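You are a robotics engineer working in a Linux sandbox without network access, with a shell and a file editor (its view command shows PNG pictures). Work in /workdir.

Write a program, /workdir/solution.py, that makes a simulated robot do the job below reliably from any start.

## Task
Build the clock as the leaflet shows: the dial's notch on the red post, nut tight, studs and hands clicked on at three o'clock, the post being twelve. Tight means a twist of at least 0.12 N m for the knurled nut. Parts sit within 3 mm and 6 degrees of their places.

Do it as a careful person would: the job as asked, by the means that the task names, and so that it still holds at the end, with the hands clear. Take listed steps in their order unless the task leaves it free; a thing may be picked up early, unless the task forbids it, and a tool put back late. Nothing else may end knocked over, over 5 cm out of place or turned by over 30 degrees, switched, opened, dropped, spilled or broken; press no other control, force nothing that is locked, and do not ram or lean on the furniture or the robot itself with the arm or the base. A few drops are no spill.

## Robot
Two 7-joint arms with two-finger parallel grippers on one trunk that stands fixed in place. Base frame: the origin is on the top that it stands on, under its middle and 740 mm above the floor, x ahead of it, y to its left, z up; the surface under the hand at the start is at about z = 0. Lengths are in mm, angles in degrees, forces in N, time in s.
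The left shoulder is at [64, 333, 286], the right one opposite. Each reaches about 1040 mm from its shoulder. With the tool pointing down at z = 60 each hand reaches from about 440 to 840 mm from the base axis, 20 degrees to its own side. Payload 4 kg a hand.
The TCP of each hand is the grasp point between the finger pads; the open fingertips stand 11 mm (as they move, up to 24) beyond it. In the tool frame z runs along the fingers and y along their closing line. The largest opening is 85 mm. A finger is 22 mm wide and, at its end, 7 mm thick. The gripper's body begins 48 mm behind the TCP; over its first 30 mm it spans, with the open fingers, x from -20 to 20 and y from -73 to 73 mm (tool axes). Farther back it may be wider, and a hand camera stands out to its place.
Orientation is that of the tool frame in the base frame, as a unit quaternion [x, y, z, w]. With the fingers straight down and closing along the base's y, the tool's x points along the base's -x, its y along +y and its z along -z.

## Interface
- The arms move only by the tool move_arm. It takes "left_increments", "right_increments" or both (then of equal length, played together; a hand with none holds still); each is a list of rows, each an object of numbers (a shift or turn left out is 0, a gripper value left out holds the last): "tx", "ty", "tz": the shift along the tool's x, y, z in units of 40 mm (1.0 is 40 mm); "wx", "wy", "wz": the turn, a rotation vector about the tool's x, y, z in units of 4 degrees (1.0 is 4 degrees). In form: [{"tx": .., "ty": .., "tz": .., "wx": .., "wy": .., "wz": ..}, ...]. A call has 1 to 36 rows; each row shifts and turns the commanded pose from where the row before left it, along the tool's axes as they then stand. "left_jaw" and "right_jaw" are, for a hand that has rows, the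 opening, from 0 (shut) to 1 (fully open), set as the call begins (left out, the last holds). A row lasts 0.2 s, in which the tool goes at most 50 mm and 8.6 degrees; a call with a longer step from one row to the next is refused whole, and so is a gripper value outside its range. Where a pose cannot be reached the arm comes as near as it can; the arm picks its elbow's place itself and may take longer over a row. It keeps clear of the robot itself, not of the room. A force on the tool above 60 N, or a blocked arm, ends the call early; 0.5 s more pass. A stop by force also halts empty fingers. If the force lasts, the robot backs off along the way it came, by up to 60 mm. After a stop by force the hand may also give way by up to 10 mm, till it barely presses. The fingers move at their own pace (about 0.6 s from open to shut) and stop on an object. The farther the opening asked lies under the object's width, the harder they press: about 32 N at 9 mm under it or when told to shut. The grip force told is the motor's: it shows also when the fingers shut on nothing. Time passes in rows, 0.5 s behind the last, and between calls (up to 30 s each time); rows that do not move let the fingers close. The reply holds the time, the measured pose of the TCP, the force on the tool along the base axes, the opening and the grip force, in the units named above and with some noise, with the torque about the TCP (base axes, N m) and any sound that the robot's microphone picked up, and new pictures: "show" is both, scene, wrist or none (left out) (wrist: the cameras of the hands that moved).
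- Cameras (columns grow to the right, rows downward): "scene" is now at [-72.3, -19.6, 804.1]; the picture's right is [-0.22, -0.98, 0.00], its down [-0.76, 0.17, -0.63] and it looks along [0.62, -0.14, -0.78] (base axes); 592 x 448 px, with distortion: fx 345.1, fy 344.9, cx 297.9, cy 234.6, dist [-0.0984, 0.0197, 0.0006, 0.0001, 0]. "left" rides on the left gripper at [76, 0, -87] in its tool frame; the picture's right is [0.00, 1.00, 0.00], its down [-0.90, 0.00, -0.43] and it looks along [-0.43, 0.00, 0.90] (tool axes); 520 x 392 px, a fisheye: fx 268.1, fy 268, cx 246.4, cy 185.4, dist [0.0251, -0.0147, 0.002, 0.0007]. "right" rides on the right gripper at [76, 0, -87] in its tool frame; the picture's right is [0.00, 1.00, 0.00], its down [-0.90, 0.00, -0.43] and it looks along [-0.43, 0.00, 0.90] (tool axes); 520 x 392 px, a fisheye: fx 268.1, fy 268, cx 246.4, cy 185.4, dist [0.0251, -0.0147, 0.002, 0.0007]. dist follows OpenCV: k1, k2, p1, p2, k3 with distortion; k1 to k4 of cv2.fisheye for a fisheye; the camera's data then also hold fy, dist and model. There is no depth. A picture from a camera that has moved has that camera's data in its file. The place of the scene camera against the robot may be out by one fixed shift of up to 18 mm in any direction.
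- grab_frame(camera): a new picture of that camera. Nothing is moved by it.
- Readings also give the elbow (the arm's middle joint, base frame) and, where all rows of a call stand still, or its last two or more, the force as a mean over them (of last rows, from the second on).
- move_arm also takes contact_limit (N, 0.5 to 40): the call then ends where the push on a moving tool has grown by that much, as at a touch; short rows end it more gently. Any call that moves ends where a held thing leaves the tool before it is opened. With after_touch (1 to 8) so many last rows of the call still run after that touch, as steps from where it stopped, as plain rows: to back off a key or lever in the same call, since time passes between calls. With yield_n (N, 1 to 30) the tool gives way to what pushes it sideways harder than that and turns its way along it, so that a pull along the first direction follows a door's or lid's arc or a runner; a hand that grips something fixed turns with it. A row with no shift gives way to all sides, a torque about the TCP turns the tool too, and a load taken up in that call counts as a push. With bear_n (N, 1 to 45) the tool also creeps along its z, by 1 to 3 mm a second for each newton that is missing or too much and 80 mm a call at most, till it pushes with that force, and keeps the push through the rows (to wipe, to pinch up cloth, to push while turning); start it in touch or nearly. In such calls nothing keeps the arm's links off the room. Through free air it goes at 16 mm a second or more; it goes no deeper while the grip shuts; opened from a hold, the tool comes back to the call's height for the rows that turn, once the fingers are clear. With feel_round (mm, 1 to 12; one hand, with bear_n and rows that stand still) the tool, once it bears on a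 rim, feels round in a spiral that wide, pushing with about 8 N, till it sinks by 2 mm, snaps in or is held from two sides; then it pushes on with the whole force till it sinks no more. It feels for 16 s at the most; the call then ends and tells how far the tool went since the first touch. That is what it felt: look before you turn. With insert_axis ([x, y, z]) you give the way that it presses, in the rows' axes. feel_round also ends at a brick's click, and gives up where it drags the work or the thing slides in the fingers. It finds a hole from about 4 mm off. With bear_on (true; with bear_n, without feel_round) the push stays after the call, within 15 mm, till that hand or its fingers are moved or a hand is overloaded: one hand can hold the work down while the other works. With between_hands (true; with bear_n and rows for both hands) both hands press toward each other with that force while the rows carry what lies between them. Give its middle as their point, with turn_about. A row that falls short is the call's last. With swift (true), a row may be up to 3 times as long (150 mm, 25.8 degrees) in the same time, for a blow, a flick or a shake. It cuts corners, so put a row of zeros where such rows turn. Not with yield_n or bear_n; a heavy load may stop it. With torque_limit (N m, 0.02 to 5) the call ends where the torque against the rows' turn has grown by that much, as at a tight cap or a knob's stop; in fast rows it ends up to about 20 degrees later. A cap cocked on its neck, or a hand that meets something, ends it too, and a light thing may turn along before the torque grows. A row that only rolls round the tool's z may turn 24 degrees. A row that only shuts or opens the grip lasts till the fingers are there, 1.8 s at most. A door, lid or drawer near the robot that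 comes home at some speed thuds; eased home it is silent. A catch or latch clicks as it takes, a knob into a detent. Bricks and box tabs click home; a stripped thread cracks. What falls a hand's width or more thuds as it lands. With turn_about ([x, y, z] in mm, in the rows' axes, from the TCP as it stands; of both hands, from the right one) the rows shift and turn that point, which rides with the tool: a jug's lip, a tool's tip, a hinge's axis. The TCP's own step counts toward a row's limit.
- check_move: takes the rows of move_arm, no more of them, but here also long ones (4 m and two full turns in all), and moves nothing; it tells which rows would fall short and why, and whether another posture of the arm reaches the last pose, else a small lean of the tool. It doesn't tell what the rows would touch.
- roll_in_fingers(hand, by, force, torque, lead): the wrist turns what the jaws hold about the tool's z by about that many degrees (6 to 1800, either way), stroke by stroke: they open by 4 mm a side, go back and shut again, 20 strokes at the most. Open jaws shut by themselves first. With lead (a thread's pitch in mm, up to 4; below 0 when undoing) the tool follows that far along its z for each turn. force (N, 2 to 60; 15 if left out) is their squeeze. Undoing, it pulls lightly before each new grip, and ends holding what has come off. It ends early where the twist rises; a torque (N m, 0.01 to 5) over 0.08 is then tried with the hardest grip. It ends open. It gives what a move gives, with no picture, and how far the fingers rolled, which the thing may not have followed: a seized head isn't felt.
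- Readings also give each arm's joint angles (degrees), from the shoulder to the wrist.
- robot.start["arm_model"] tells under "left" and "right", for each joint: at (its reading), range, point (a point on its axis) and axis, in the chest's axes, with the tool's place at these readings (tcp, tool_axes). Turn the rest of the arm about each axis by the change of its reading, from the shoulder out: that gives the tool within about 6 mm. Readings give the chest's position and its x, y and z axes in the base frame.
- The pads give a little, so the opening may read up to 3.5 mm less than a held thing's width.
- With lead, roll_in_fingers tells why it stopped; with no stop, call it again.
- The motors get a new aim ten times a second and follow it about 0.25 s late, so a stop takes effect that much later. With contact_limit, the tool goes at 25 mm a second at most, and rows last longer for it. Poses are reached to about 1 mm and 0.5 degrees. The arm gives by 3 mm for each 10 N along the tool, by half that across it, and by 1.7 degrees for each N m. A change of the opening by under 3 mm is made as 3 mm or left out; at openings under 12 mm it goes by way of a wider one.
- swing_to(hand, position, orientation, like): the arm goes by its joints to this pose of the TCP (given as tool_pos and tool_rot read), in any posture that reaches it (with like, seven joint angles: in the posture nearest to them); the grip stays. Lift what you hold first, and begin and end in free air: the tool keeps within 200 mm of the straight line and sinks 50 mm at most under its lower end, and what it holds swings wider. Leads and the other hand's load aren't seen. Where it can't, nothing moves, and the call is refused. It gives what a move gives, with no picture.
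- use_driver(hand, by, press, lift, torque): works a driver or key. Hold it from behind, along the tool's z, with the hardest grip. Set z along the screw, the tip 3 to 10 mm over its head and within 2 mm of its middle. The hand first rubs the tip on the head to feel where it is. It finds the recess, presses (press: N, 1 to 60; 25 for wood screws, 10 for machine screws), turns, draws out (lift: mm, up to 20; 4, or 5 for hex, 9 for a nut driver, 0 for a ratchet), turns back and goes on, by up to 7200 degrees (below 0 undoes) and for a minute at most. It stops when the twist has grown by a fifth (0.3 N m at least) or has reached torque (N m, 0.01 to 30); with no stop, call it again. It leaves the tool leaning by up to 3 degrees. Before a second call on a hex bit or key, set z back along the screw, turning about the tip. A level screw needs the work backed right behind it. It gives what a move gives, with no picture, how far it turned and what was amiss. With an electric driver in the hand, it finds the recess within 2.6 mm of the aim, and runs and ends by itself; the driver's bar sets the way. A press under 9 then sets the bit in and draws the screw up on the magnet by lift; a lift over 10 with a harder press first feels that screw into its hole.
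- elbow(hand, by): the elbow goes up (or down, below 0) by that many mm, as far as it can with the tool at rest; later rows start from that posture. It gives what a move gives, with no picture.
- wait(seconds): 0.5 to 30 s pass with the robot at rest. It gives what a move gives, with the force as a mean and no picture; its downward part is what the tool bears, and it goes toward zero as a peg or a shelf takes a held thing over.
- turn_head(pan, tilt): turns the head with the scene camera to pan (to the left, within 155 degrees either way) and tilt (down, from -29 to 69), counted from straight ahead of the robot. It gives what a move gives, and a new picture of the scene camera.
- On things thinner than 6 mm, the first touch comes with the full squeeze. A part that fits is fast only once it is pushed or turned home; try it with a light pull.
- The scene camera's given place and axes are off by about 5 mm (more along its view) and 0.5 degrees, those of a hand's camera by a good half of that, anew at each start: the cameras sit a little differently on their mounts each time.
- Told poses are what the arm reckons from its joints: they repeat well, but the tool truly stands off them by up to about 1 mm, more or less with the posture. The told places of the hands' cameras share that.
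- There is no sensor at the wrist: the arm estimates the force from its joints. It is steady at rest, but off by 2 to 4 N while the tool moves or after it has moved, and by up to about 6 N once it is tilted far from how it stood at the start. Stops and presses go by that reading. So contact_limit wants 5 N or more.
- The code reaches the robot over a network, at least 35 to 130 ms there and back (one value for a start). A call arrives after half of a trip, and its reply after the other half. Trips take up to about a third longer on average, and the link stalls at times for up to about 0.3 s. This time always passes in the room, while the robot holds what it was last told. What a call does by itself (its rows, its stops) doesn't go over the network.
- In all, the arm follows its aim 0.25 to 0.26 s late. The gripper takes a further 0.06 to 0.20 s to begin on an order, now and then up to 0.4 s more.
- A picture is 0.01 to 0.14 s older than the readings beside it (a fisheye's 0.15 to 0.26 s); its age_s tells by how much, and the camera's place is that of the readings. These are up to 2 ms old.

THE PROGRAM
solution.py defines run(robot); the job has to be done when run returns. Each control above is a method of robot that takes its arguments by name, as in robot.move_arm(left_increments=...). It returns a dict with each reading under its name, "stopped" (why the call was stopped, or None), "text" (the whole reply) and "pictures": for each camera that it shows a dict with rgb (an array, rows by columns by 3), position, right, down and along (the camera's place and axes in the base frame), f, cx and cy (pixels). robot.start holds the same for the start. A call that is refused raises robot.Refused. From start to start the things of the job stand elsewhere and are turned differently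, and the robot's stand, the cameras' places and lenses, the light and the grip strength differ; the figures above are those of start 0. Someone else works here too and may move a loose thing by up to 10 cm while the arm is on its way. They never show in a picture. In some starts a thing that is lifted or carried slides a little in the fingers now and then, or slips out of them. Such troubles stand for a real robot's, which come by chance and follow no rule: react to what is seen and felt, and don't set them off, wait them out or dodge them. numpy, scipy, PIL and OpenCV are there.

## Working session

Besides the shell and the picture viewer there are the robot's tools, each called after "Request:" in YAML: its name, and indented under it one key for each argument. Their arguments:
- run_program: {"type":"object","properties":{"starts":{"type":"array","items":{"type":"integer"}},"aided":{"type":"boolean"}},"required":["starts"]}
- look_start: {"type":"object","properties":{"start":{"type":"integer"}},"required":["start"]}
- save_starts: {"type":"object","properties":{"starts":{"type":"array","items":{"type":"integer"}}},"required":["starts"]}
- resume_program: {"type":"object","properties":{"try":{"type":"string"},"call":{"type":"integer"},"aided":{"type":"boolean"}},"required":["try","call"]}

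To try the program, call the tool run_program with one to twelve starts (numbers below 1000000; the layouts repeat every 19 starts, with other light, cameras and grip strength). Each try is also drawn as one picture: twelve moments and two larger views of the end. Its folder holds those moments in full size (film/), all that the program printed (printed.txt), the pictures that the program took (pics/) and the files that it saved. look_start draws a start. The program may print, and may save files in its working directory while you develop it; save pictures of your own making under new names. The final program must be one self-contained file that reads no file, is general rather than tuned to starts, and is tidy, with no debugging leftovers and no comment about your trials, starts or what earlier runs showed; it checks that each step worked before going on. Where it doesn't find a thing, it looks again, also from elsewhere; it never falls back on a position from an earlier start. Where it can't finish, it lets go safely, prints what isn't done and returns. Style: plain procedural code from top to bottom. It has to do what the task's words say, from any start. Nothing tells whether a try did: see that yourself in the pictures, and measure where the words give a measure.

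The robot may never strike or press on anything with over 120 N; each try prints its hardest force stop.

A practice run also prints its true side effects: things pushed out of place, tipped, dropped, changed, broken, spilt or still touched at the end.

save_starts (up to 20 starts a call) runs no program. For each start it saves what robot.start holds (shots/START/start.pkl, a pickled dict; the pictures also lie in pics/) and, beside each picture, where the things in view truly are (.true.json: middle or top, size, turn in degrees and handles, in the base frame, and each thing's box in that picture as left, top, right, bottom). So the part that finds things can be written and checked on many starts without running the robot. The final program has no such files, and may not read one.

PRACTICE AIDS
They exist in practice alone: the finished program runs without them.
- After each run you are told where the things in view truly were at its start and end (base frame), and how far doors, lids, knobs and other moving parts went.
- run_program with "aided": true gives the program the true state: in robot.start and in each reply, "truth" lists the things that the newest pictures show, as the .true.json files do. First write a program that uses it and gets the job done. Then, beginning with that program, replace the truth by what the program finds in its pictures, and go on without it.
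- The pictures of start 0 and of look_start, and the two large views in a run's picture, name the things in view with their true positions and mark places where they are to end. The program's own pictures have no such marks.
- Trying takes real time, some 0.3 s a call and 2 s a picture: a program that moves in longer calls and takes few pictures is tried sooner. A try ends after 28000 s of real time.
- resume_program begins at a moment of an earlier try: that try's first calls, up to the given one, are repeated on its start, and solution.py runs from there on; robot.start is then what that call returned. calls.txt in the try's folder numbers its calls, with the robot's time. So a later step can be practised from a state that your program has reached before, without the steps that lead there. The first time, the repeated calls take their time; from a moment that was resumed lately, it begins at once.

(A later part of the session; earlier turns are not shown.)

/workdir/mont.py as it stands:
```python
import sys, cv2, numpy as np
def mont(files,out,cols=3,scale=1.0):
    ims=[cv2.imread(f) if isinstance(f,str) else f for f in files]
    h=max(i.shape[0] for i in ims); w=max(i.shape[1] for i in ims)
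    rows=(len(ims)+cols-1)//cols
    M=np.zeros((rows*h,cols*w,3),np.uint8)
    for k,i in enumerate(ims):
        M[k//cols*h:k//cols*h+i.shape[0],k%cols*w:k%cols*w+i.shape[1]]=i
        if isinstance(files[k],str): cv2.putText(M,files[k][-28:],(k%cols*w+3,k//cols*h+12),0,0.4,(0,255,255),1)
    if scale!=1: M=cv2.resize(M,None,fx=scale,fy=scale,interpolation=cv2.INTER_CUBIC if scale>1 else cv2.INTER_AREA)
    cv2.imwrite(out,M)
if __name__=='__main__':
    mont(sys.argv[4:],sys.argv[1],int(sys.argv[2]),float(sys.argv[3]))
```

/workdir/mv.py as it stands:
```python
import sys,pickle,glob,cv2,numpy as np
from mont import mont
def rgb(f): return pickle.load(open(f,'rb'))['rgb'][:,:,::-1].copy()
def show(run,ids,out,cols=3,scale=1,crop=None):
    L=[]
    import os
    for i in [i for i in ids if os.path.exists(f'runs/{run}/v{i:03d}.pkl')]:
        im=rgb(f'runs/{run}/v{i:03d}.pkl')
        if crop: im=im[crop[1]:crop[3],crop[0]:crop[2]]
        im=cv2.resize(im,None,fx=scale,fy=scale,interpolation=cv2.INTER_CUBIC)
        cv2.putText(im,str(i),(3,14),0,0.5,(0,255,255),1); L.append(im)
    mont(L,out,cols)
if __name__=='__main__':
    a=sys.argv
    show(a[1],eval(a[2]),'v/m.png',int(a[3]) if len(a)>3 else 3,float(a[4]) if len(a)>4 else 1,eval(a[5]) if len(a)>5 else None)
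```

```bash
cd /workdir; cat e7.py; ls runs runs/013*; cut -c1-330 runs/013*/log.txt
```

```text
def show(n): print(n,[(t['centre'],t['yaw'],t['tilt'],t['foot_top_z']) for t in tru(n)])
def said(): print({k:x for k,x in known['reply'].items() if not k.startswith(("left", "right", "chest", "head")) and k not in ("text", "pictures", "truth")})
def fixtures(): return np.vstack([slab(known['board'],*f) for f in [RACK,BAR]+HAND_RESTS])
def take(name,guess,depth,yaws=None,squeeze=9,obst=True,rest=False):
    views=look_twice(guess,85); p,q=measure(name,views,guess); w=PARTS[name]['width']
    ob=np.vstack([fixtures(),brass_around(views,p,w/2)]) if obst else np.zeros((0,3))
    if rest: ob=ob[ob[:,2]>p[2]+1]
    room,yaw,pos,op=choose_grasp(name,p,ob,p[2]+depth,np.arange(0,360,10) if yaws is None else yaws(p))
    print(name,p,q,'grasp',room,yaw,pos,op)
    spin(roll_of(yaw,p)-roll_of(tool_yaw(),p),jaw=op); R=downward(yaw)
    ok=approach(pos,R,(16,9,2 if rest else 0))
    if rest: shift(-UP*4,step=1,contact_limit=5)
    t,Q=pose(); held=(p[:3]-t)@Q; held[1]=0
    if rest: shift(np.zeros(3),jaw=w-squeeze,still=5,bear_n=3)
    else: set_jaw(max(w-squeeze,0))
    shift(UP*30,step=10,still=2); look()
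    print('held',ok,held,gap(),known['reply']['right_grip_force']); return held,p[3]-yaw
def run(robot):
    begin(robot,STATE)
    J=known['jig']; S=known['shaft']
    vs=look_twice(to_base(known['board'],[270,-10,0]),170)
    p,s=match(vs[1],np.clip(warmth(vs[1]),-.3,.5),vs[1]['tool'][0],18,150,2,lambda x,y:2*in_box(x,y,64,11)-in_box(x,y,74,21),80,np.arange(124,146,2))
    p,q=fit_place(vs,red_light,box(66,12,0),p,[5,5,3,3],(5,4,3,2,1.5)); B=known['board']=np.r_[to_base(p,[-265,17,-18]),p[3]]; print(B)
    T={n:tru(n) for n in ('brass washer','knurled nut','hour stud','hour hand','minute hand')}; known['T']=T
    held,_=take('brass washer',np.r_[T['brass washer'][0]['centre'][:2],16,0],0,lambda p:B[3]+np.array([90,270]),3,rest=True)
    yaw=tool_yaw(); R=downward(yaw); goal=at(S,61)-R@held
    travel(goal+UP*30,yaw,still=2); look()
    print(approach(goal+UP*2,R,(26,18,12,0),6),'seat',pose()[0]-goal); look()
    set_jaw(28); shift(UP*30,still=2); look(); show('brass washer'); mark('washer')
    held,_=take('nut',np.r_[T['knurled nut'][0]['centre'][:2],6,0],1.5)
    yaw=tool_yaw(); R=downward(yaw); goal=at(S,62.5)-R@held
    travel(goal+UP*30,yaw,still=2); look()
    print(approach(goal+UP*2,R,(26,18,12,0),5),'seat',pose()[0]-goal); look(); show('knurled nut')
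    set_jaw(24); look(); show('knurled nut'); mark('nuton')
    for i in range(5):
        z=tru('knurled nut')[0]['foot_top_z'][0]
        move(at(S,max(z-1.5,62.5)+24.2),R if i==0 else None)
        r=command('roll_in_fingers',hand='right',by=1800,force=20,torque=0.17,lead=0.75); said(); known['aim']['right']=pose(); look(); show('knurled nut')
        if r['stopped'] or r['strokes']<5: break
    set_jaw(28); shift(UP*50,still=2); look(); mark('nut')
    for k in range(2):
        held,_=take('stud',np.r_[T['hour stud'][k]['centre'][:2],11,0],1.5)
        way=J[3]+90*k; hole=at(S,60.5)+HOLE_RADIUS*heading(way); yaw=way if 25<roll_of(way,hole)<335 else way+180; R=downward(yaw); goal=hole-R@held
        travel(goal+UP*20,yaw,still=2); look()
        print(approach(goal,R,(14,8,0),6),'seat',pose()[0]-goal); look(); said()
        if k==0:
            for lim in (10,16,24): r=shift(-UP*10,step=1,contact_limit=lim); said(); print(pose()[0]-goal,force())
        else:
            r=shift(np.zeros(3),still=3,bear_n=20,feel_round=3); said(); print(pose()[0]-goal,force()); known['aim']['right']=pose()
        look(); set_jaw(24); shift(UP*30,still=2); look(); show('hour stud')
    mark('studs')
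    for n,z,way in (('hour hand',72.5,J[3]-90),('minute hand',78.5,J[3])):
        held,dy=take(n,np.r_[to_base(B,[190,61 if n[0]=='h' else 116,18]),B[3]],1.2,lambda p:[p[3],p[3]+180],obst=False)
        yaw=way-dy; R=downward(yaw); goal=at(S,z)-R@held
        print(travel(goal+UP*25,yaw,still=2)); look()
        print(approach(goal,R,(20,14,0),6),'seat',pose()[0]-goal); look(); said()
        r=shift(np.zeros(3),still=3,bear_n=15,feel_round=3); said(); print(pose()[0]-goal,force()); known['aim']['right']=pose()
        look(); set_jaw(24); shift(UP*30,still=2); look(); show(n); mark(n[:4])
runs:
002_start0
003_start0
004_start0
005_start0
006_start1
006_start12
007_start13
007_start14
007_start15
007_start18
007_start4
007_start7
008_start0
009_start0
010_start0
011_start0
012_start0
013_start0

runs/013_start0:
calls.txt
film
film.png
log.txt
pics
printed.txt
solution.py
state_hour.pkl
state_minu.pkl
state_nut.pkl
state_nuton.pkl
state_studs.pkl
state_washer.pkl
texts.txt
v053.pkl
v054.pkl
v055.pkl
v056.pkl
v057.pkl
v058.pkl
v059.pkl
v060.pkl
v061.pkl
v062.pkl
v063.pkl
v064.pkl
v065.pkl
v066.pkl
v067.pkl
v068.pkl
v069.pkl
v070.pkl
v071.pkl
v072.pkl
v073.pkl
v074.pkl
v075.pkl
v076.pkl
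v077.pkl
v078.pkl
v079.pkl
v080.pkl
v081.pkl
v082.pkl
v083.pkl
v084.pkl
v085.pkl
v086.pkl
v087.pkl
v088.pkl
v089.pkl
v090.pkl
v091.pkl
v092.pkl
v093.pkl
v094.pkl
v095.pkl
v096.pkl
v097.pkl
v098.pkl
   [113] t138 {right: 11, right_jaw: 1.0} p[427.8, -99.9, 169.5] e[ 0.2 -1.1 -0.5] F[-0.1, -0.3, -0.1] g85.1  
   [114] pic 53 right ['look_twice', 'run']
   [115] t142 {right: 11} p[427.9, -99.5, 169.9] e[ 0.3 -0.7 -0.1] F[0.0, -0.1, 0.8] g85.1  
   [116] pic 54 right ['look_twice', 'run']
[ 604.3  -309.29   -0.14  134.19]
   [117] t144 {right: 7, right_jaw: 1.0} p[464.0, -33.4, 84.5] e[ 0.  -0.4 -0.5] F[0.2, -0.3, 1.1] g85.1  
   [118] pic 55 right ['look_twice', 'take']
   [119] t147 {right: 11} p[464.2, -33.2, 84.5] e[ 0.2 -0.2 -0.5] F[-0.8, 0.8, 1.1] g85.1  
   [120] pic 56 right ['look_twice', 'take']
brass washer [464.07 -34.13  16.97   0.  ] 0.6428571428571429 grasp 50.0 224.18736986716232 [464.07 -34.13  41.21] 26
   [121] t149 {right: 3, right_jaw: 0.31} p[464.5, -33.7, 84.8] e[ 0.5 -0.7 -0.2] F[-0.3, -0.3, 1.1] g25.5  
   [122] t149 {right: 1} p[464.1, -34.7, 57.0] e[ 0.  -0.6 -0.2] F[-0.2, -1.8, 1.6] g25.5  
   [123] t150 {right: 3, cl: 8} p[464.2, -34.0, 49.9] e[ 0.1 -0.3 -0.5] F[-0.3, -1.6, 1.0] g25.5  
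   [124] t152 {right: 3, cl: 8} p[464.3, -34.5, 43.2] e[ 0.3 -0.7 -0.3] F[-0.4, -1.8, 0.9] g25.5  
   [125] t153 {right: 5, cl: 5} p[464.6, -33.9, 40.0] e[ 0.6 -0.1  0.5] F[-1.0, -1.9, 2.4] g25.5  
   [126] t155 {right: 6, bear_n: 3, right_jaw: 0.15} p[464.6, -33.8, 41.8] e[ 0.6 -0.   2.3] F[0.0, -1.0, 3.3] g12.9  
   [127] t157 {right: 6} p[464.5, -34.3, 71.1] e[ 0.5 -0.5  1.6] F[0.1, -0.1, 0.2] g12.9  
   [128] pic 57 right ['take', 'run']
held True [-0.41  0.   23.03] 12.9 0.0
   [129] t160 {right: 14} p[590.0, -324.7, 115.5] e[ 1.4 -0.3  1.5] F[-0.2, 0.1, 0.5] g12.9  
   [130] pic 58 right ['run', '<module>']
   [131] t161 {right: 1} p[589.7, -324.8, 113.2] e[ 1.1 -0.4  1.2] F[-0.2, 0.1, 0.5] g12.9  
   [132] t163 {right: 4, cl: 6} p[588.8, -324.5, 104.3] e[ 0.9 -0.3  1.1] F[1.0, 0.0, 0.8] g12.9  
   [133] t164 {right: 3, cl: 6} p[588.6, -324.2, 98.0] e[ 0.8 -0.1  0.9] F[1.2, 0.4, 0.6] g12.9  
   [134] t166 {right: 5, cl: 6} p[588.8, -324.0, 86.5] e[1.  0.2 1.4] F[0.4, -0.6, -0.1] g12.9  
True seat [0.16 0.43 2.47]
   [135] pic 59 right ['run', '<module>']
   [136] t167 {right: 3, right_jaw: 0.33} p[588.7, -323.9, 86.4] e[0.9 0.3 1.3] F[0.4, -0.6, -0.1] g27.6  
   [137] t168 {right: 3} p[588.7, -324.5, 116.6] e[ 0.9 -0.3  1.5] F[0.4, -0.8, -0.2] g27.6  
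   [138] pic 60 right ['run', '<module>']
brass washer [([464.0, -34.0, 17.0], 136.0, 0, [16.0, 18.0])]
== mark washer call 138
   [139] t171 {right: 11, right_jaw: 1.0} p[523.9, -192.8, 86.6] e[0.9 0.2 1.6] F[0.5, 0.4, 0.1] g85.1  
   [140] pic 61 right ['look_twice', 'take']
   [141] t174 {right: 11} p[523.9, -193.1, 86.3] e[ 0.9 -0.1  1.3] F[0.4, 0.2, -0.9] g85.1  
   [142] pic 62 right ['look_twice', 'take']
nut [ 523.54 -193.76    7.72    0.  ] 0.9642857142857143 grasp 35.865414133447764 60 [ 523.54 -193.76   33.48] 25
   [143] t176 {right: 3, right_jaw: 0.29} p[524.0, -192.9, 86.3] e[1.  0.1 1.3] F[0.3, 0.1, -0.9] g25.3  
   [144] t177 {right: 2} p[524.2, -194.3, 50.7] e[ 0.7 -0.5  1.2] F[0.7, 0.2, 0.4] g25.3  
   [145] t179 {right: 4, cl: 8} p[523.8, -194.2, 43.4] e[ 0.7 -0.8  1.8] F[0.3, -0.6, 0.1] g25.3  
   [146] t180 {right: 4, cl: 8} p[523.3, -193.7, 33.0] e[ 0.3 -0.5  0.8] F[0.9, -0.7, 0.7] g25.3  
   [147] t181 {right: 3, right_jaw: 0.07} p[523.2, -193.7, 32.9] e[ 0.2 -0.5  0.7] F[0.9, -0.7, 0.7] g16.1  
   [148] t183 {right: 6} p[523.2, -193.8, 63.3] e[ 0.2 -0.6  1.1] F[0.3, 0.1, -0.6] g16.1  
   [149] pic 63 right ['take', 'run']
held True [-0.18  0.   25.28] 16.1 25.4
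   [150] t186 {right: 11} p[589.3, -325.5, 118.7] e[ 1.  -0.6  0.9] F[0.0, -0.3, 0.2] g16.1  
   [151] pic 64 right ['run', '<module>']
   [152] t187 {right: 1} p[589.3, -325.7, 116.5] e[ 1.  -0.8  0.7] F[0.1, -0.3, -0.1] g16.1  
   [153] t188 {right: 4, cl: 5} p[588.7, -324.3, 108.5] e[ 1.2 -0.   1.2] F[0.0, -0.7, 0.0] g16.1  
   [154] t189 {right: 3, cl: 5} p[588.4, -325.4, 101.6] e[ 1.1 -0.8  0.7] F[-0.6, -0.2, -0.4] g16.1  
   [155] t191 {right: 5, cl: 5} p[588.1, -325.0, 97.6] e[ 0.8 -0.6  8.6] F[-0.6, 0.4, 0.8] g16.1 stopped in row 5 (right hand): the force on the tool changed by as much as was asked; the commanded pose now lies on the row's line, as far along as the tool got {'stopped in row 5 (right hand)': "the force on the tool changed by as 
False seat [-0.16 -0.13  9.82]
   [156] pic 65 right ['run', '<module>']
knurled nut [([588.0, -325.0, 75.0], 104.0, 0, [71.0, 79.0])]
   [157] t192 {right: 3, right_jaw: 0.28} p[588.2, -325.0, 97.6] e[0.1 0.  0. ] F[0.0, 0.1, 0.1] g23.9  
   [158] pic 66 right ['run', '<module>']
knurled nut [([588.0, -324.0, 72.0], 121.0, 0, [68.0, 76.0])]
== mark nuton call 158
   [159] t193 {right: 1} p[588.2, -324.8, 90.7] e[-0.1 -0.1  0. ] F[-0.2, 0.5, 0.1] g23.9  
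   [160] t265 roll_in_fingers{hand: right, by: 1800, force: 20, torque: 0.17, lead: 0.75} p[587.3, -324.1, 88.7] e[-1.   0.6 -2. ] F[-0.6, 0.0, 1.4] g23.9  {'fingers rolled': 980.0, 'strokes': 6}
{'stopped': None, 't': 264.6, 'fingers rolled': 980.0, 'strokes': 6}
   [161] pic 67 right ['run', '<module>']
knurled nut [([587.0, -324.0, 70.0], -134.0, 0, [66.0, 74.0])]
   [162] t265 {right: 1} p[588.0, -324.4, 89.0] e[-0.3  0.3  0.3] F[-0.6, -0.1, 1.6] g23.9  
   [163] t336 roll_in_fingers{hand: right, by: 1800, force: 20, torque: 0.17, lead: 0.75} p[586.2, -323.0, 88.3] e[-2.1  1.7 -0.4] F[0.2, -0.6, 1.2] g23.9  {'fingers rolled': 900.0, 'strokes': 6}
{'stopped': None, 't': 335.9, 'fingers rolled': 900.0, 'strokes': 6}
   [164] pic 68 right ['run', '<module>']
knurled nut [([587.0, -324.0, 67.0], 49.0, 0, [63.0, 71.0])]
   [165] t337 {right: 1} p[588.1, -324.4, 87.4] e[-0.2  0.3  0.7] F[0.0, -0.1, 1.0] g23.9  
   [166] t414 roll_in_fingers{hand: right, by: 1800, force: 20, torque: 0.17, lead: 0.75} p[586.6, -323.0, 87.9] e[-1.7  1.7  1.2] F[0.7, -0.9, 1.0] g23.9 the twist at the wrist rose to the torque asked for {'fingers rolled': 850.0, 'strokes': 7}
{'stopped': 'the twist at the wrist rose to the torque asked for', 't': 413.6, 'fingers rolled': 850.0, 'strokes': 7}
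   [167] pic 69 right ['run', '<module>']
knurled nut [([587.0, -324.0, 65.0], -90.0, 0, [61.0, 69.0])]
   [168] t415 {right: 3, right_jaw: 0.33} p[586.6, -323.0, 87.8] e[ 0.   0.  -0.1] F[0.7, -0.9, 1.1] g28.1  
   [169] t416 {right: 4} p[586.7, -323.2, 138.6] e[ 0.1 -0.2  0.7] F[-0.4, 0.3, 1.7] g28.1  
   [170] pic 70 right ['run', '<module>']
== mark nut call 170
   [171] t419 {right: 10, right_jaw: 1.0} p[430.4, -138.0, 84.6] e[-0.6 -1.  -0.4] F[1.3, -0.1, 0.4] g85.1  
   [172] pic 71 right ['look_twice', 'take']
   [173] t422 {right: 11} p[430.7, -137.3, 84.0] e[-0.3 -0.3 -1. ] F[1.6, -1.2, 0.9] g85.1  
   [174] pic 72 right ['look_twice', 'take']
stud [ 432.27 -137.25   11.57    0.  ] 0.8571428571428571 grasp 2.9080123695045472 220 [ 426.91 -141.75   37.36] 22
   [175] t424 {right: 3, right_jaw: 0.26} p[430.9, -137.4, 84.4] e[-0.1 -0.4 -0.6] F[0.2, 0.1, 2.0] g22.3  
   [176] t425 {right: 2} p[426.9, -142.8, 52.6] e[-0.  -1.1 -0.8] F[0.3, -0.3, 1.3] g22.3  
   [177] t426 {right: 3, cl: 8} p[426.7, -141.9, 45.9] e[-0.2 -0.9 -1. ] F[0.3, -0.8, 0.9] g22.3  
   [178] t428 {right: 4, cl: 8} p[427.1, -141.3, 37.5] e[ 0.1 -0.4 -0.6] F[-0.1, -0.7, 0.8] g22.3  
   [179] t429 {right: 3, right_jaw: 0.04} p[427.1, -141.2, 37.4] e[ 0.1 -0.3 -0.7] F[-0.1, -0.6, 0.7] g11.5  
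   [180] t431 {right: 5} p[426.5, -141.7, 67.2] e[-0.5 -0.8 -0.9] F[1.5, -0.7, -0.6] g11.5  
   [181] pic 73 right ['take', 'run']
held True [ 6.65  0.   25.91] 11.5 28.7
   [182] t434 {right: 11} p[534.3, -377.5, 106.5] e[ 0.  -0.3  0.1] F[0.3, -1.4, 0.4] g11.5  
   [183] pic 74 right ['run', '<module>']
   [184] t435 {right: 1} p[533.6, -377.2, 100.1] e[-0.7  0.  -0.3] F[0.2, -0.2, 0.7] g11.5  
   [185] t436 {right: 3, cl: 6} p[534.4, -377.7, 94.7] e[-0.3 -0.4  0.1] F[0.2, -0.7, 0.1] g11.5  
   [186] t437 {right: 4, cl: 6} p[534.9, -377.4, 92.1] e[ 0.2 -0.3  5.6] F[0.0, -0.4, 0.8] g11.5 stopped in row 4 (right hand): the force on the tool changed by as much as was asked; the commanded pose now lies on the row's line, as far along as the tool got {'stopped in row 4 (right hand)': "the force on the tool changed by as 
False seat [ 0.64 -0.15  5.69]
   [187] pic 75 right ['run', '<module>']
{'stopped': "stopped in row 4 (right hand): the force on the tool changed by as much as was asked; the commanded pose now lies on the row's line, as far along as the tool got", 't': 437.3, 'stopped in row 4 (right hand)': "the force on the tool changed by as much as was asked; the commanded pose now lies on the row's line, as fa
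   [188] t439 {right: 11, cl: 10} p[534.8, -377.5, 92.1] e[-0.1 -0.1 10. ] F[-0.4, -0.4, 0.9] g11.5 stopped in row 7 (right hand): the force on the tool changed by as much as was asked; the commanded pose now lies on the row's line, as far along as the tool got {'stopped in row 7 (right hand)': "the force on the tool changed by 
{'stopped': "stopped in row 7 (right hand): the force on the tool changed by as much as was asked; the commanded pose now lies on the row's line, as far along as the tool got", 't': 439.4, 'stopped in row 7 (right hand)': "the force on the tool changed by as much as was asked; the commanded pose now lies on the row's line, as fa
[ 0.54 -0.25  5.69] [-0.4 -0.4  0.9]
   [189] t442 {right: 11, cl: 16} p[535.0, -377.4, 92.0] e[0.2 0.1 9.9] F[-0.5, -0.3, 0.9] g11.5 stopped in row 10 (right hand): the force on the tool changed by as much as was asked; the commanded pose now lies on the row's line, as far along as the tool got {'stopped in row 10 (right hand)': "the force on the tool changed by a
{'stopped': "stopped in row 10 (right hand): the force on the tool changed by as much as was asked; the commanded pose now lies on the row's line, as far along as the tool got", 't': 442.0, 'stopped in row 10 (right hand)': "the force on the tool changed by as much as was asked; the commanded pose now lies on the row's line, as 
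[ 0.74 -0.15  5.59] [-0.5 -0.3  0.9]
   [190] t445 {right: 11, cl: 24} p[535.9, -376.8, 91.1] e[0.9 0.6 9.1] F[-3.6, 0.9, 19.7] g11.5  
{'stopped': None, 't': 444.7}
[1.64 0.45 4.69] [-3.6  0.9 19.7]
   [191] pic 76 right ['run', '<module>']
   [192] t447 {right: 3, right_jaw: 0.28} p[535.5, -376.7, 90.8] e[0.5 0.7 8.8] F[0.0, 0.0, 0.8] g23.9  
   [193] t448 {right: 3} p[534.4, -377.9, 112.1] e[-0.6 -0.5  0.1] F[0.2, -0.7, 0.5] g23.9  
   [194] pic 77 right ['run', '<module>']
hour stud [([539.0, -373.0, 64.0], -141.0, 0, [57.0, 70.0])]
   [195] t451 {right: 14, right_jaw: 1.0} p[540.7, -53.0, 84.3] e[-2.3  0.  -0.7] F[1.2, 0.3, 0.5] g85.1  
   [196] pic 78 right ['look_twice', 'take']
   [197] t455 {right: 11} p[540.5, -52.7, 84.1] e[-2.5  0.3 -0.9] F[-0.1, -1.1, 0.8] g85.1  
   [198] pic 79 right ['look_twice', 'take']
stud [543.57 -54.03  11.26   0.  ] 0.9285714285714286 grasp 13.457291055208515 80 [543.57 -54.03  37.05] 22
   [199] t456 {right: 3, right_jaw: 0.26} p[540.7, -52.8, 84.3] e[-2.3  0.2 -0.7] F[0.0, -0.9, 0.9] g22.3  
   [200] t457 {right: 2} p[541.8, -54.4, 52.5] e[-1.8 -0.4 -0.6] F[0.7, -1.1, 0.3] g22.3  
   [201] t458 {right: 3, cl: 8} p[543.4, -54.3, 45.6] e[-1.4 -0.5 -0.8] F[0.5, -0.5, 0.3] g22.3  
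   [202] t460 {right: 4, cl: 8} p[543.7, -54.0, 36.9] e[-1.2 -0.4 -0.8] F[0.6, -0.4, 0.5] g22.3  
   [203] t461 {right: 3, right_jaw: 0.04} p[543.8, -53.9, 36.8] e[-1.1 -0.3 -0.9] F[0.6, -0.3, 0.5] g12.0  
   [204] t463 {right: 6} p[543.3, -53.6, 67.3] e[-1.6  0.  -0.4] F[1.3, 0.4, 1.1] g12.0  
   [205] pic 80 right ['take', 'run']
held True [ 0.03  0.   25.64] 12.0 28.0
   [206] t470 {right: 35} p[635.9, -373.5, 106.5] e[-0.4  0.6  0.4] F[0.3, -0.2, 0.2] g12.0  
   [207] pic 81 right ['run', '<module>']
   [208] t471 {right: 1} p[635.4, -373.5, 100.0] e[-0.9  0.6 -0.1] F[0.0, -0.5, 0.8] g12.0  
   [209] t472 {right: 3, cl: 6} p[636.6, -373.9, 94.3] e[-0.3  0.5  0.1] F[0.4, -0.3, 0.8] g12.0  
   [210] t474 {right: 4, cl: 6} p[636.8, -373.8, 91.8] e[0.1 0.7 5.6] F[0.6, 0.0, 1.3] g12.0 stopped in row 4 (right hand): the force on the tool changed by as much as was asked; the commanded pose now lies on the row's line, as far along as the tool got {'stopped in row 4 (right hand)': "the force on the tool changed by as much
False seat [0.53 0.25 5.66]
   [211] pic 82 right ['run', '<module>']
{'stopped': "stopped in row 4 (right hand): the force on the tool changed by as much as was asked; the commanded pose now lies on the row's line, as far along as the tool got", 't': 473.8, 'stopped in row 4 (right hand)': "the force on the tool changed by as much as was asked; the commanded pose now lies on the row's line, as fa
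   [212] t481 {right: 4, bear_n: 20, feel_round: 3} p[635.3, -371.0, 85.7] e[-1.5  2.8 -6.1] F[0.6, -0.8, 2.6] g12.0 stopped in row 4 (right hand): it sank and bears again, or is held from two sides; the commanded pose is now the measured one {'the right tool went since the first touch': [-1.6, 2.9, -6.2], 'heard': 'snap', 'stop
{'stopped': 'stopped in row 4 (right hand): it sank and bears again, or is held from two sides; the commanded pose is now the measured one', 't': 481.1, 'the right tool went since the first touch': [-1.6, 2.9, -6.2], 'heard': 'snap', 'stopped in row 4 (right hand)': 'it sank and bears again, or is held from two sides; the comman
[-0.97  3.05 -0.44] [ 0.6 -0.8  2.6]
   [213] pic 83 right ['run', '<module>']
   [214] t483 {right: 3, right_jaw: 0.28} p[635.3, -371.0, 85.7] e[0. 0. 0.] F[1.1, -0.3, 1.8] g23.7  
   [215] t484 {right: 3} p[635.9, -371.0, 115.6] e[ 0.6  0.  -0.1] F[1.0, -0.6, 0.7] g23.7  
   [216] pic 84 right ['run', '<module>']
hour stud [([539.0, -372.0, 64.0], -141.0, 0, [57.0, 70.0]), ([636.0, -372.0, 62.0], -91.0, 0, [56.0, 69.0])]
== mark studs call 216
   [217] t487 {right: 11, right_jaw: 1.0} p[427.7, -215.4, 84.6] e[-0.4  0.2 -0.4] F[1.3, -0.9, 0.4] g85.1  
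   [218] pic 85 right ['look_twice', 'take']
   [219] t490 {right: 11} p[428.2, -215.5, 84.4] e[ 0.1  0.1 -0.6] F[1.4, 0.7, 2.0] g85.1  
   [220] pic 86 right ['look_twice', 'take']
hour hand [ 427.89 -215.21   17.46  134.15] 0.9 grasp 50.0 134.1455997022887 [ 427.89 -215.21   42.95] 22
   [221] t491 {right: 3, right_jaw: 0.26} p[428.6, -215.2, 84.5] e[ 0.5  0.4 -0.5] F[-0.4, 0.1, 1.0] g22.1  
   [222] t492 {right: 1} p[428.1, -215.7, 58.0] e[ 0.2 -0.5 -1. ] F[0.3, 0.3, 1.2] g22.1  
   [223] t493 {right: 3, cl: 8} p[427.7, -214.7, 51.8] e[-0.   0.2 -0.8] F[0.2, 0.4, 1.0] g22.1  
   [224] t495 {right: 4, cl: 8} p[427.6, -215.5, 43.1] e[-0.2 -0.4 -0.6] F[0.7, 0.6, 1.7] g22.1  
   [225] t496 {right: 3, right_jaw: 0.04} p[428.3, -215.5, 43.4] e[ 0.5 -0.4 -0.3] F[0.3, 0.9, 2.1] g12.0  
   [226] t498 {right: 5} p[428.1, -215.4, 73.2] e[ 0.3 -0.3 -0.5] F[0.5, -0.1, 0.5] g12.0  
   [227] pic 87 right ['take', 'run']
held True [-0.01  0.   25.64] 12.0 27.9
   [228] t501 {right: 11} p[589.1, -325.2, 122.9] e[ 0.7 -0.5 -0.2] F[0.8, -0.5, 0.1] g12.0  
True
   [229] pic 88 right ['run', '<module>']
   [230] t501 {right: 1} p[588.7, -324.7, 118.0] e[ 0.3  0.  -0.1] F[0.7, 0.0, 0.4] g12.0  
   [231] t503 {right: 3, cl: 6} p[588.1, -324.5, 111.7] e[-0.   0.2 -0.5] F[0.7, 0.2, 0.6] g12.0  
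   [232] t504 {right: 6, cl: 6} p[588.5, -324.6, 98.3] e[ 0.3  0.2 -0.2] F[2.0, 0.5, 0.9] g12.0  
True seat [0.15 0.12 0.16]
   [233] pic 89 right ['run', '<module>']
{'stopped': None, 't': 504.3}
   [234] t511 {right: 4, bear_n: 15, feel_round: 3} p[586.4, -325.2, 97.8] e[-1.8 -0.4 -0.7] F[2.3, 0.5, 1.0] g12.0 stopped in row 4 (right hand): it sank and bears again, or is held from two sides; the commanded pose is now the measured one {'the right tool went since the first touch': [-2.1, -0.5, 0.0], 'stopped in row 4 (righ
{'stopped': 'stopped in row 4 (right hand): it sank and bears again, or is held from two sides; the commanded pose is now the measured one', 't': 511.4, 'the right tool went since the first touch': [-2.1, -0.5, 0.0], 'stopped in row 4 (right hand)': 'it sank and bears again, or is held from two sides; the commanded pose is now t
[-1.95 -0.48 -0.34] [2.3 0.5 1. ]
   [235] pic 90 right ['run', '<module>']
   [236] t513 {right: 3, right_jaw: 0.28} p[586.2, -325.1, 97.4] e[-0.2  0.1 -0.4] F[1.9, 0.6, 0.1] g23.9  
   [237] t514 {right: 3} p[586.0, -325.3, 127.5] e[-0.4 -0.1 -0.3] F[1.5, 0.6, 0.6] g23.9  
   [238] pic 91 right ['run', '<module>']
hour hand [([576.0, -314.0, 76.0], 135.0, 0, [73.0, 78.0])]
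== mark hour call 238
   [239] t517 {right: 11, right_jaw: 1.0} p[388.7, -254.1, 84.7] e[ 0.  -0.2 -0.3] F[0.4, -0.1, -0.1] g85.1  
   [240] pic 92 right ['look_twice', 'take']
   [241] t520 {right: 11} p[389.2, -253.7, 84.5] e[ 0.5  0.2 -0.5] F[0.3, -0.3, -0.5] g85.1  
   [242] pic 93 right ['look_twice', 'take']
minute hand [ 387.54 -252.73   14.32  134.25] 0.8070175438596491 grasp 50.0 314.2524622127413 [ 387.54 -252.73   39.82] 22
   [243] t521 {right: 3, right_jaw: 0.26} p[389.1, -253.9, 84.0] e[ 0.4 -0.  -1. ] F[0.2, 0.2, 0.3] g21.6  
   [244] t522 {right: 1} p[387.3, -252.2, 55.4] e[-0.2  0.5 -0.4] F[0.7, -0.5, 1.6] g21.6  
   [245] t523 {right: 3, cl: 8} p[388.1, -252.7, 48.4] e[ 0.4  0.4 -0.7] F[0.6, -0.4, 1.6] g21.6  
   [246] t524 {right: 4, cl: 8} p[388.1, -253.1, 39.9] e[ 0.7  0.  -0.4] F[0.7, -0.2, 0.8] g21.6  
   [247] t526 {right: 3, right_jaw: 0.04} p[388.0, -253.1, 39.8] e[ 0.6  0.  -0.5] F[0.7, -0.1, 1.1] g12.0  
   [248] t527 {right: 5} p[387.6, -253.1, 70.1] e[ 0.2  0.  -0.2] F[0.1, -1.1, 1.5] g12.0  
   [249] pic 94 right ['take', 'run']
held True [ 0.58  0.   25.58] 12.0 28.2
   [250] t535 {right: 36} p[583.6, -322.1, 134.6] e[-5.2  2.2  5.5] F[1.3, 0.7, 1.3] g12.0  
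   [251] t537 {right: 4} p[588.8, -324.7, 128.2] e[ 0.  -0.4 -0.9] F[0.7, 0.6, 1.1] g12.0  
True
   [252] pic 95 right ['run', '<module>']
   [253] t538 {right: 1} p[588.8, -324.6, 124.1] e[ 0.  -0.3  0. ] F[0.4, 0.3, 1.3] g12.0  
   [254] t539 {right: 3, cl: 6} p[589.1, -324.8, 117.7] e[ 0.4 -0.7 -0.4] F[-0.1, 0.0, 1.5] g12.0  
   [255] t540 {right: 6, cl: 6} p[589.2, -324.1, 105.8] e[ 0.6 -0.2  1.5] F[1.0, -0.6, 4.8] g12.0  
True seat [0.44 0.21 1.72]
   [256] pic 96 right ['run', '<module>']
{'stopped': None, 't': 540.5}
   [257] t554 {right: 4, bear_n: 15, feel_round: 3} p[587.7, -324.8, 102.6] e[-0.9 -0.9 -1.7] F[0.2, 0.3, 2.8] g12.0 stopped in row 4 (right hand): it sank and bears again, or is held from two sides; the commanded pose is now the measured one {'the right tool went since the first touch': [-1.6, -0.5, -3.4], 'stopped in row 4 (ri
{'stopped': 'stopped in row 4 (right hand): it sank and bears again, or is held from two sides; the commanded pose is now the measured one', 't': 554.5, 'the right tool went since the first touch': [-1.6, -0.5, -3.4], 'stopped in row 4 (right hand)': 'it sank and bears again, or is held from two sides; the commanded pose is now 
[-1.06 -0.49 -1.48] [0.2 0.3 2.8]
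   [258] pic 97 right ['run', '<module>']
   [259] t556 {right: 3, right_jaw: 0.28} p[587.8, -324.5, 102.3] e[ 0.1  0.3 -0.3] F[1.2, 1.6, 3.3] g23.7  
   [260] t557 {right: 3} p[588.3, -325.2, 132.0] e[ 0.6 -0.4 -0.6] F[1.3, -0.1, 1.6] g23.7  
   [261] pic 98 right ['run', '<module>']
minute hand [([571.0, -341.0, 80.0], 135.0, 5, [74.0, 87.0])]
== mark minu call 261
```

```bash
cd /workdir; cat e2.py; echo ------; cat e5.py; echo -----; cat e4.py; cat runs/013*/printed.txt | tail -30
```

```text
MOVEMENT=box(28,28,16,16)
RUBBER=np.vstack([ring(11,2.5,2.5),ring(-4.4,2.5,count=12)])
def grab(p,yaw,tipz,width,squeeze):
    R=downward(yaw); goal=at(p,tipz+tip_reach(width))
    approach(goal,R,(20,8,0))
    t,Q=pose(); held=(p[:3]-t)@Q
    set_jaw(width-squeeze); shift(np.zeros(3),still=2); look()
    shift(UP*40,step=10,still=2); look()
    print('held',held,gap()); return held
def run(robot):
    begin(robot,STATE)
    move(at(pose()[0],370)); move([330,220,380],hand='left')
    find_board(); find_jig(); mark('jig')
    travel(to_base(known['board'],[250,-10,170]),known['board'][3]+90,still=2); look()
    m=tru('clock movement')[0]; rw=tru('rubber washer')[0]
    p=np.r_[m['centre'][:2],6,m['yaw']]; yaw=p[3]+90*np.round(wrap(170-p[3])/90)
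    travel(at(p,95),yaw,still=2); p,q=fit_place([look()],darkness,MOVEMENT,p,[5,5,0,5]); print(p,q,m)
    set_jaw(70)
    held=grab(p,yaw,14.5,56,9)
    J=known['jig']; yaw=J[3]+90*np.round(wrap(170-J[3])/90); R=downward(yaw)
    goal=at(J,36)-R@held
    travel(goal+UP*35,yaw,still=2); look()
    approach(goal+UP*9,R,(14,7,0))
    shift(-UP*11,step=1.5,contact_limit=6); print('seat',pose()[0]-goal)
    set_jaw(68); shift(UP*50,still=2,jaw=68); v=look()
    s,q=fit_place([v],darkness,MOVEMENT,np.r_[J[:2],36,J[3]],[5,5,0,5]); print('shaft',s-J,q)
    travel(at(J,120),yaw-90,still=2,height=120,jaw=85); v2=look()
    s,q=fit_place([v2],darkness,MOVEMENT,np.r_[J[:2],36,J[3]],[5,5,0,5]); print('shaft',s-J,q)
    s,q=fit_place([v,v2],darkness,MOVEMENT,np.r_[J[:2],36,J[3]],[5,5,3,5]); print('shaft',s-J,q)
    known['shaft']=s; mark('movement')
    p=np.r_[rw['centre'][:2],16,0]; yaw=known['board'][3]
    travel(at(p,75),yaw+90,still=2,jaw=34); v=look(); print(fit_place([v],darkness,RUBBER,p,[5,5,0,0]))
    travel(at(p,75),yaw,still=2,height=70); v2=look(); print(fit_place([v2],darkness,RUBBER,p,[5,5,0,0]))
    p,q=fit_place([v,v2],darkness,RUBBER,p,[5,5,3,0]); print(p,q)
    held=grab(p,yaw,p[2]-1.5,22,2)
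    R=downward(yaw); goal=at(s,52)-R@held
    travel(goal+UP*45,yaw,still=2); look()
    approach(goal+UP*20,R,(20,14,8,4,0)); look()
    shift(-UP*17,step=1.5,contact_limit=6); print('seat',pose()[0]-goal); look()
    set_jaw(34); shift(UP*50,still=2); look(); print(tru('rubber washer'),tru('clock movement'))
    mark('rubber')
------
def snap(n='scene'):
    look('scene'); print([(t['centre'],t['yaw'],t['tilt']) for t in tru('poured dial')],known['reply']['right_ft_torque'])
def run(robot):
    begin(robot,STATE)
    B=known['board']; J=known['jig']; S=known['shaft']; way=known['way2']
    R=pinching(way,8); held=np.array([0,-3,85-20+tip_reach(6)])
    P=lambda z:at(S,z)-R@held+[0.5,1,0]
    move(P(90),R,still=2); look(); snap()
    for z in (78,72,70,68,66):
        r=move(P(z),R,step=1.5,contact_limit=5,still=2); look(); snap()
        if r['stopped']: break
    mark('down')
    set_jaw(12); look(); snap()
    set_jaw(18); look(); snap()
    shift(-heading(way)*35,step=2,still=2,contact_limit=10); look(); snap()
    shift(UP*80); travel(at(J,170),way-90,still=2); look(); snap(); mark('dial')
-----
def snap(n='scene'):
    look('scene'); print(tru('poured dial'))
def run(robot):
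    begin(robot,STATE)
    B=known['board']; J=known['jig']; S=known['shaft']
    D=to_base(B,[-225,22,30]); y=angle_of(D[:2]-SHOULDER['right'])
    y=y+30
    travel(at(D,130)-heading(y)*70,y,25,still=2,jaw=30)
    D,q=measure_dial(look(),np.r_[D,0]); print(D,q); known['dial']=D
    way=B[3]+180-25
    print(pinching(way,40)[:,1])
    travel(at(D,150)-heading(way)*120,way-90,still=1)
    p,R=rim_pose(D,way,0,40)
    follow('right',[(p-R[:,2]*45+UP*60,R),(p-R[:,2]*40,R)],jaw=wedge_gap(40)+8,still=1); print(off_goal(p-R[:,2]*40,R),known['reply']['right_joint angles'],known['reply']['right_elbow'])
    move(p,R,step=5,contact_limit=8,still=1); look(); snap(); mark('rim')
    set_jaw(0); look(); snap()
    follow('right',[rim_pose(D,way,20*k,40-20*k) for k in np.linspace(0.1,1,10)],step=10,still=2); look(); snap()
    shift(UP*40,step=8,still=2); look(); snap(); mark('lifted')
    way2=way+wrap(J[3]-D[3]); R=pinching(way2,8); held=np.array([0,-3,85-20+tip_reach(6)])
    follow('right',[(at(D,125)-pinching(way,20)@held,pinching(way,20)),(at(S,125)-R@held,R)],step=20,swing=4,still=2); look(); snap(); print(off_goal(at(S,125)-R@held,R),known['reply']['right_joint angles'],known['reply']['right_elbow'])
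    known['way2']=way2; mark('over')
{'stopped': "stopped in row 7 (right hand): the force on the tool changed by as much as was asked; the commanded pose now lies on the row's line, as far along as the tool got", 't': 439.4, 'stopped in row 7 (right hand)': "the force on the tool changed by as much as was asked; the commanded pose now lies on the row's line, as far along as the tool got"}
[ 0.54 -0.25  5.69] [-0.4 -0.4  0.9]
{'stopped': "stopped in row 10 (right hand): the force on the tool changed by as much as was asked; the commanded pose now lies on the row's line, as far along as the tool got", 't': 442.0, 'stopped in row 10 (right hand)': "the force on the tool changed by as much as was asked; the commanded pose now lies on the row's line, as far along as the tool got"}
[ 0.74 -0.15  5.59] [-0.5 -0.3  0.9]
{'stopped': None, 't': 444.7}
[1.64 0.45 4.69] [-3.6  0.9 19.7]
hour stud [([539.0, -373.0, 64.0], -141.0, 0, [57.0, 70.0])]
stud [543.57 -54.03  11.26   0.  ] 0.9285714285714286 grasp 13.457291055208515 80 [543.57 -54.03  37.05] 22
held True [ 0.03  0.   25.64] 12.0 28.0
False seat [0.53 0.25 5.66]
{'stopped': "stopped in row 4 (right hand): the force on the tool changed by as much as was asked; the commanded pose now lies on the row's line, as far along as the tool got", 't': 473.8, 'stopped in row 4 (right hand)': "the force on the tool changed by as much as was asked; the commanded pose now lies on the row's line, as far along as the tool got"}
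{'stopped': 'stopped in row 4 (right hand): it sank and bears again, or is held from two sides; the commanded pose is now the measured one', 't': 481.1, 'the right tool went since the first touch': [-1.6, 2.9, -6.2], 'heard': 'snap', 'stopped in row 4 (right hand)': 'it sank and bears again, or is held from two sides; the commanded pose is now the measured one'}
[-0.97  3.05 -0.44] [ 0.6 -0.8  2.6]
hour stud [([539.0, -372.0, 64.0], -141.0, 0, [57.0, 70.0]), ([636.0, -372.0, 62.0], -91.0, 0, [56.0, 69.0])]
hour hand [ 427.89 -215.21   17.46  134.15] 0.9 grasp 50.0 134.1455997022887 [ 427.89 -215.21   42.95] 22
held True [-0.01  0.   25.64] 12.0 27.9
True
True seat [0.15 0.12 0.16]
{'stopped': None, 't': 504.3}
{'stopped': 'stopped in row 4 (right hand): it sank and bears again, or is held from two sides; the commanded pose is now the measured one', 't': 511.4, 'the right tool went since the first touch': [-2.1, -0.5, 0.0], 'stopped in row 4 (right hand)': 'it sank and bears again, or is held from two sides; the commanded pose is now the measured one'}
[-1.95 -0.48 -0.34] [2.3 0.5 1. ]
hour hand [([576.0, -314.0, 76.0], 135.0, 0, [73.0, 78.0])]
minute hand [ 387.54 -252.73   14.32  134.25] 0.8070175438596491 grasp 50.0 314.2524622127413 [ 387.54 -252.73   39.82] 22
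held True [ 0.58  0.   25.58] 12.0 28.2
True
True seat [0.44 0.21 1.72]
{'stopped': None, 't': 540.5}
{'stopped': 'stopped in row 4 (right hand): it sank and bears again, or is held from two sides; the commanded pose is now the measured one', 't': 554.5, 'the right tool went since the first touch': [-1.6, -0.5, -3.4], 'stopped in row 4 (right hand)': 'it sank and bears again, or is held from two sides; the commanded pose is now the measured one'}
[-1.06 -0.49 -1.48] [0.2 0.3 2.8]
minute hand [([571.0, -341.0, 80.0], 135.0, 5, [74.0, 87.0])]
```

View /workdir/start0/pics/000_scene.png

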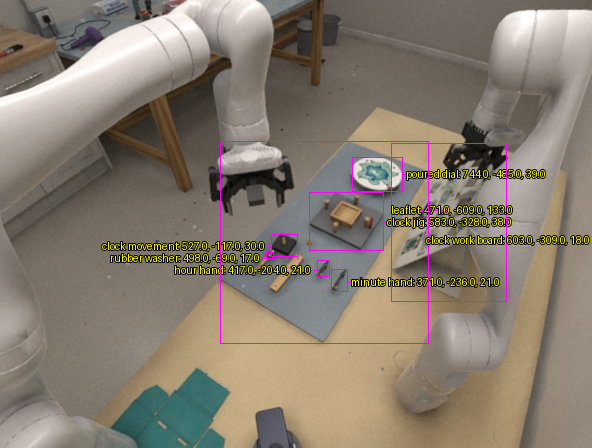

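```bash
cd /workdir; python mv.py 013_start0 "[55,56,57,63,64,65,66,69,70]" 3 1
```

```text
(no output)
```

View /workdir/v/m.png

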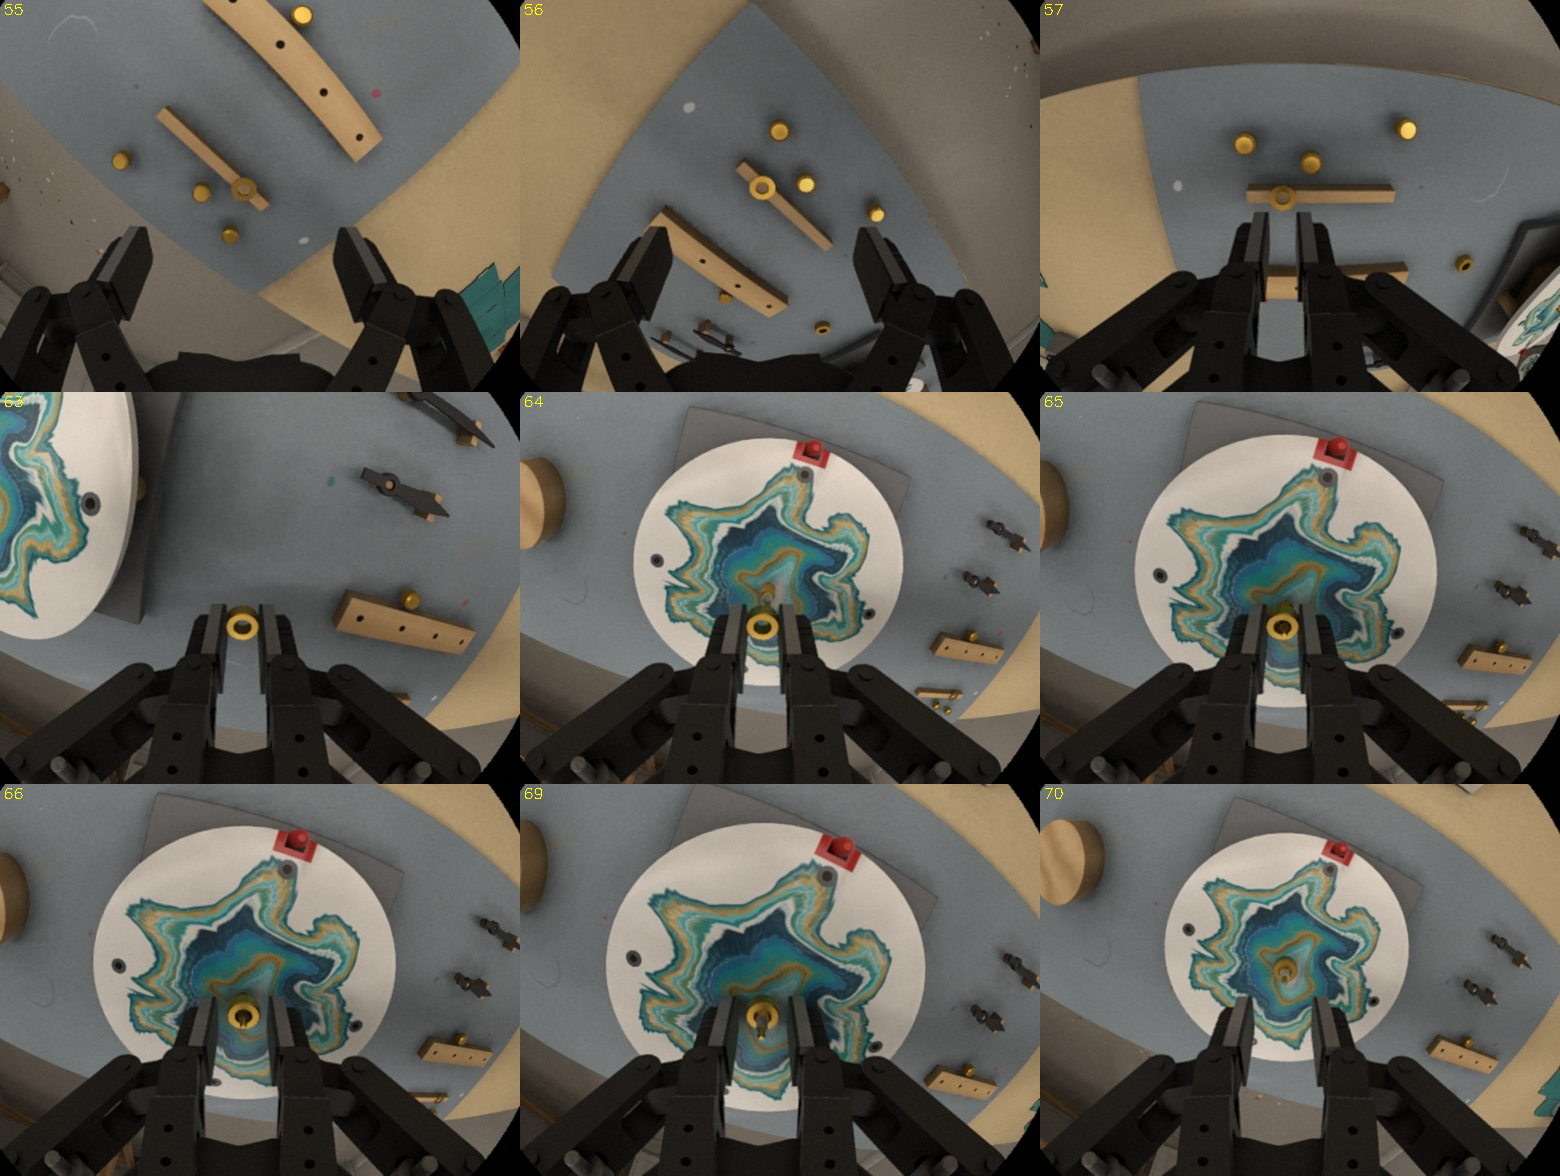

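```bash
cd /workdir; python mv.py 013_start0 "[75,77,82,84,87,88,89,91,94,96,97,98]" 4 2 "(146,120,346,300)"; grep -n "^\[23[2-6]\]" -A14 runs/013*/texts.txt | grep -v joint | cut -c1-260 | head -70
```

```text
1836:[232] t: 504.3
1837-left_tool_pos: [330.5, 219.3, 380.3]
1838-left_tool_rot: [0.0, 1.0, -0.001, 0.0]
1839-left_ft_force: [-0.1, -0.5, -2.3]
1840-left_ft_torque: [0.12, -0.1, 0.08]
1841-left_finger_gap: 85.1
1842-left_grip_force: 0.1
1844-left_elbow: [43.1, 347.0, 706.1]
1845-right_tool_pos: [588.5, -324.6, 98.3]
1846-right_tool_rot: [0.921, -0.389, 0.0, -0.001]
1847-right_ft_force: [2.0, 0.5, 0.9]
1848-right_ft_torque: [-0.13, 0.22, 0.12]
1849-right_finger_gap: 12.0
1850-right_grip_force: 28.0
--
1857:[234] t: 511.4
1858-left_tool_pos: [330.5, 219.3, 380.3]
1859-left_tool_rot: [0.0, 1.0, -0.001, 0.0]
1860-left_ft_force: [0.0, -0.5, -2.3]
1861-left_mean force: [-0.04, -0.45, -2.36]
1862-left_ft_torque: [0.11, -0.08, 0.07]
1863-left_finger_gap: 85.1
1864-left_grip_force: 0.0
1866-left_elbow: [43.1, 347.0, 706.1]
1867-right_tool_pos: [586.4, -325.2, 97.8]
1868-right_tool_rot: [0.921, -0.389, 0.009, -0.003]
1869-right_ft_force: [2.3, 0.5, 1.0]
1870-right_mean force: [1.39, 0.04, 9.05]
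1871-right_ft_torque: [-0.1, 0.12, 0.0]
--
1882:[236] t: 512.8
1883-left_tool_pos: [330.5, 219.3, 380.3]
1884-left_tool_rot: [0.0, 1.0, -0.001, 0.0]
1885-left_ft_force: [0.0, -0.5, -2.4]
1886-left_mean force: [0.0, -0.49, -2.38]
1887-left_ft_torque: [0.14, -0.06, 0.1]
1888-left_finger_gap: 85.1
1889-left_grip_force: 0.0
1891-left_elbow: [43.1, 347.0, 706.1]
1892-right_tool_pos: [586.2, -325.1, 97.4]
1893-right_tool_rot: [0.921, -0.39, 0.009, -0.003]
1894-right_ft_force: [1.9, 0.6, 0.1]
1895-right_mean force: [1.96, 0.62, 0.25]
1896-right_ft_torque: [-0.07, 0.08, -0.01]
```

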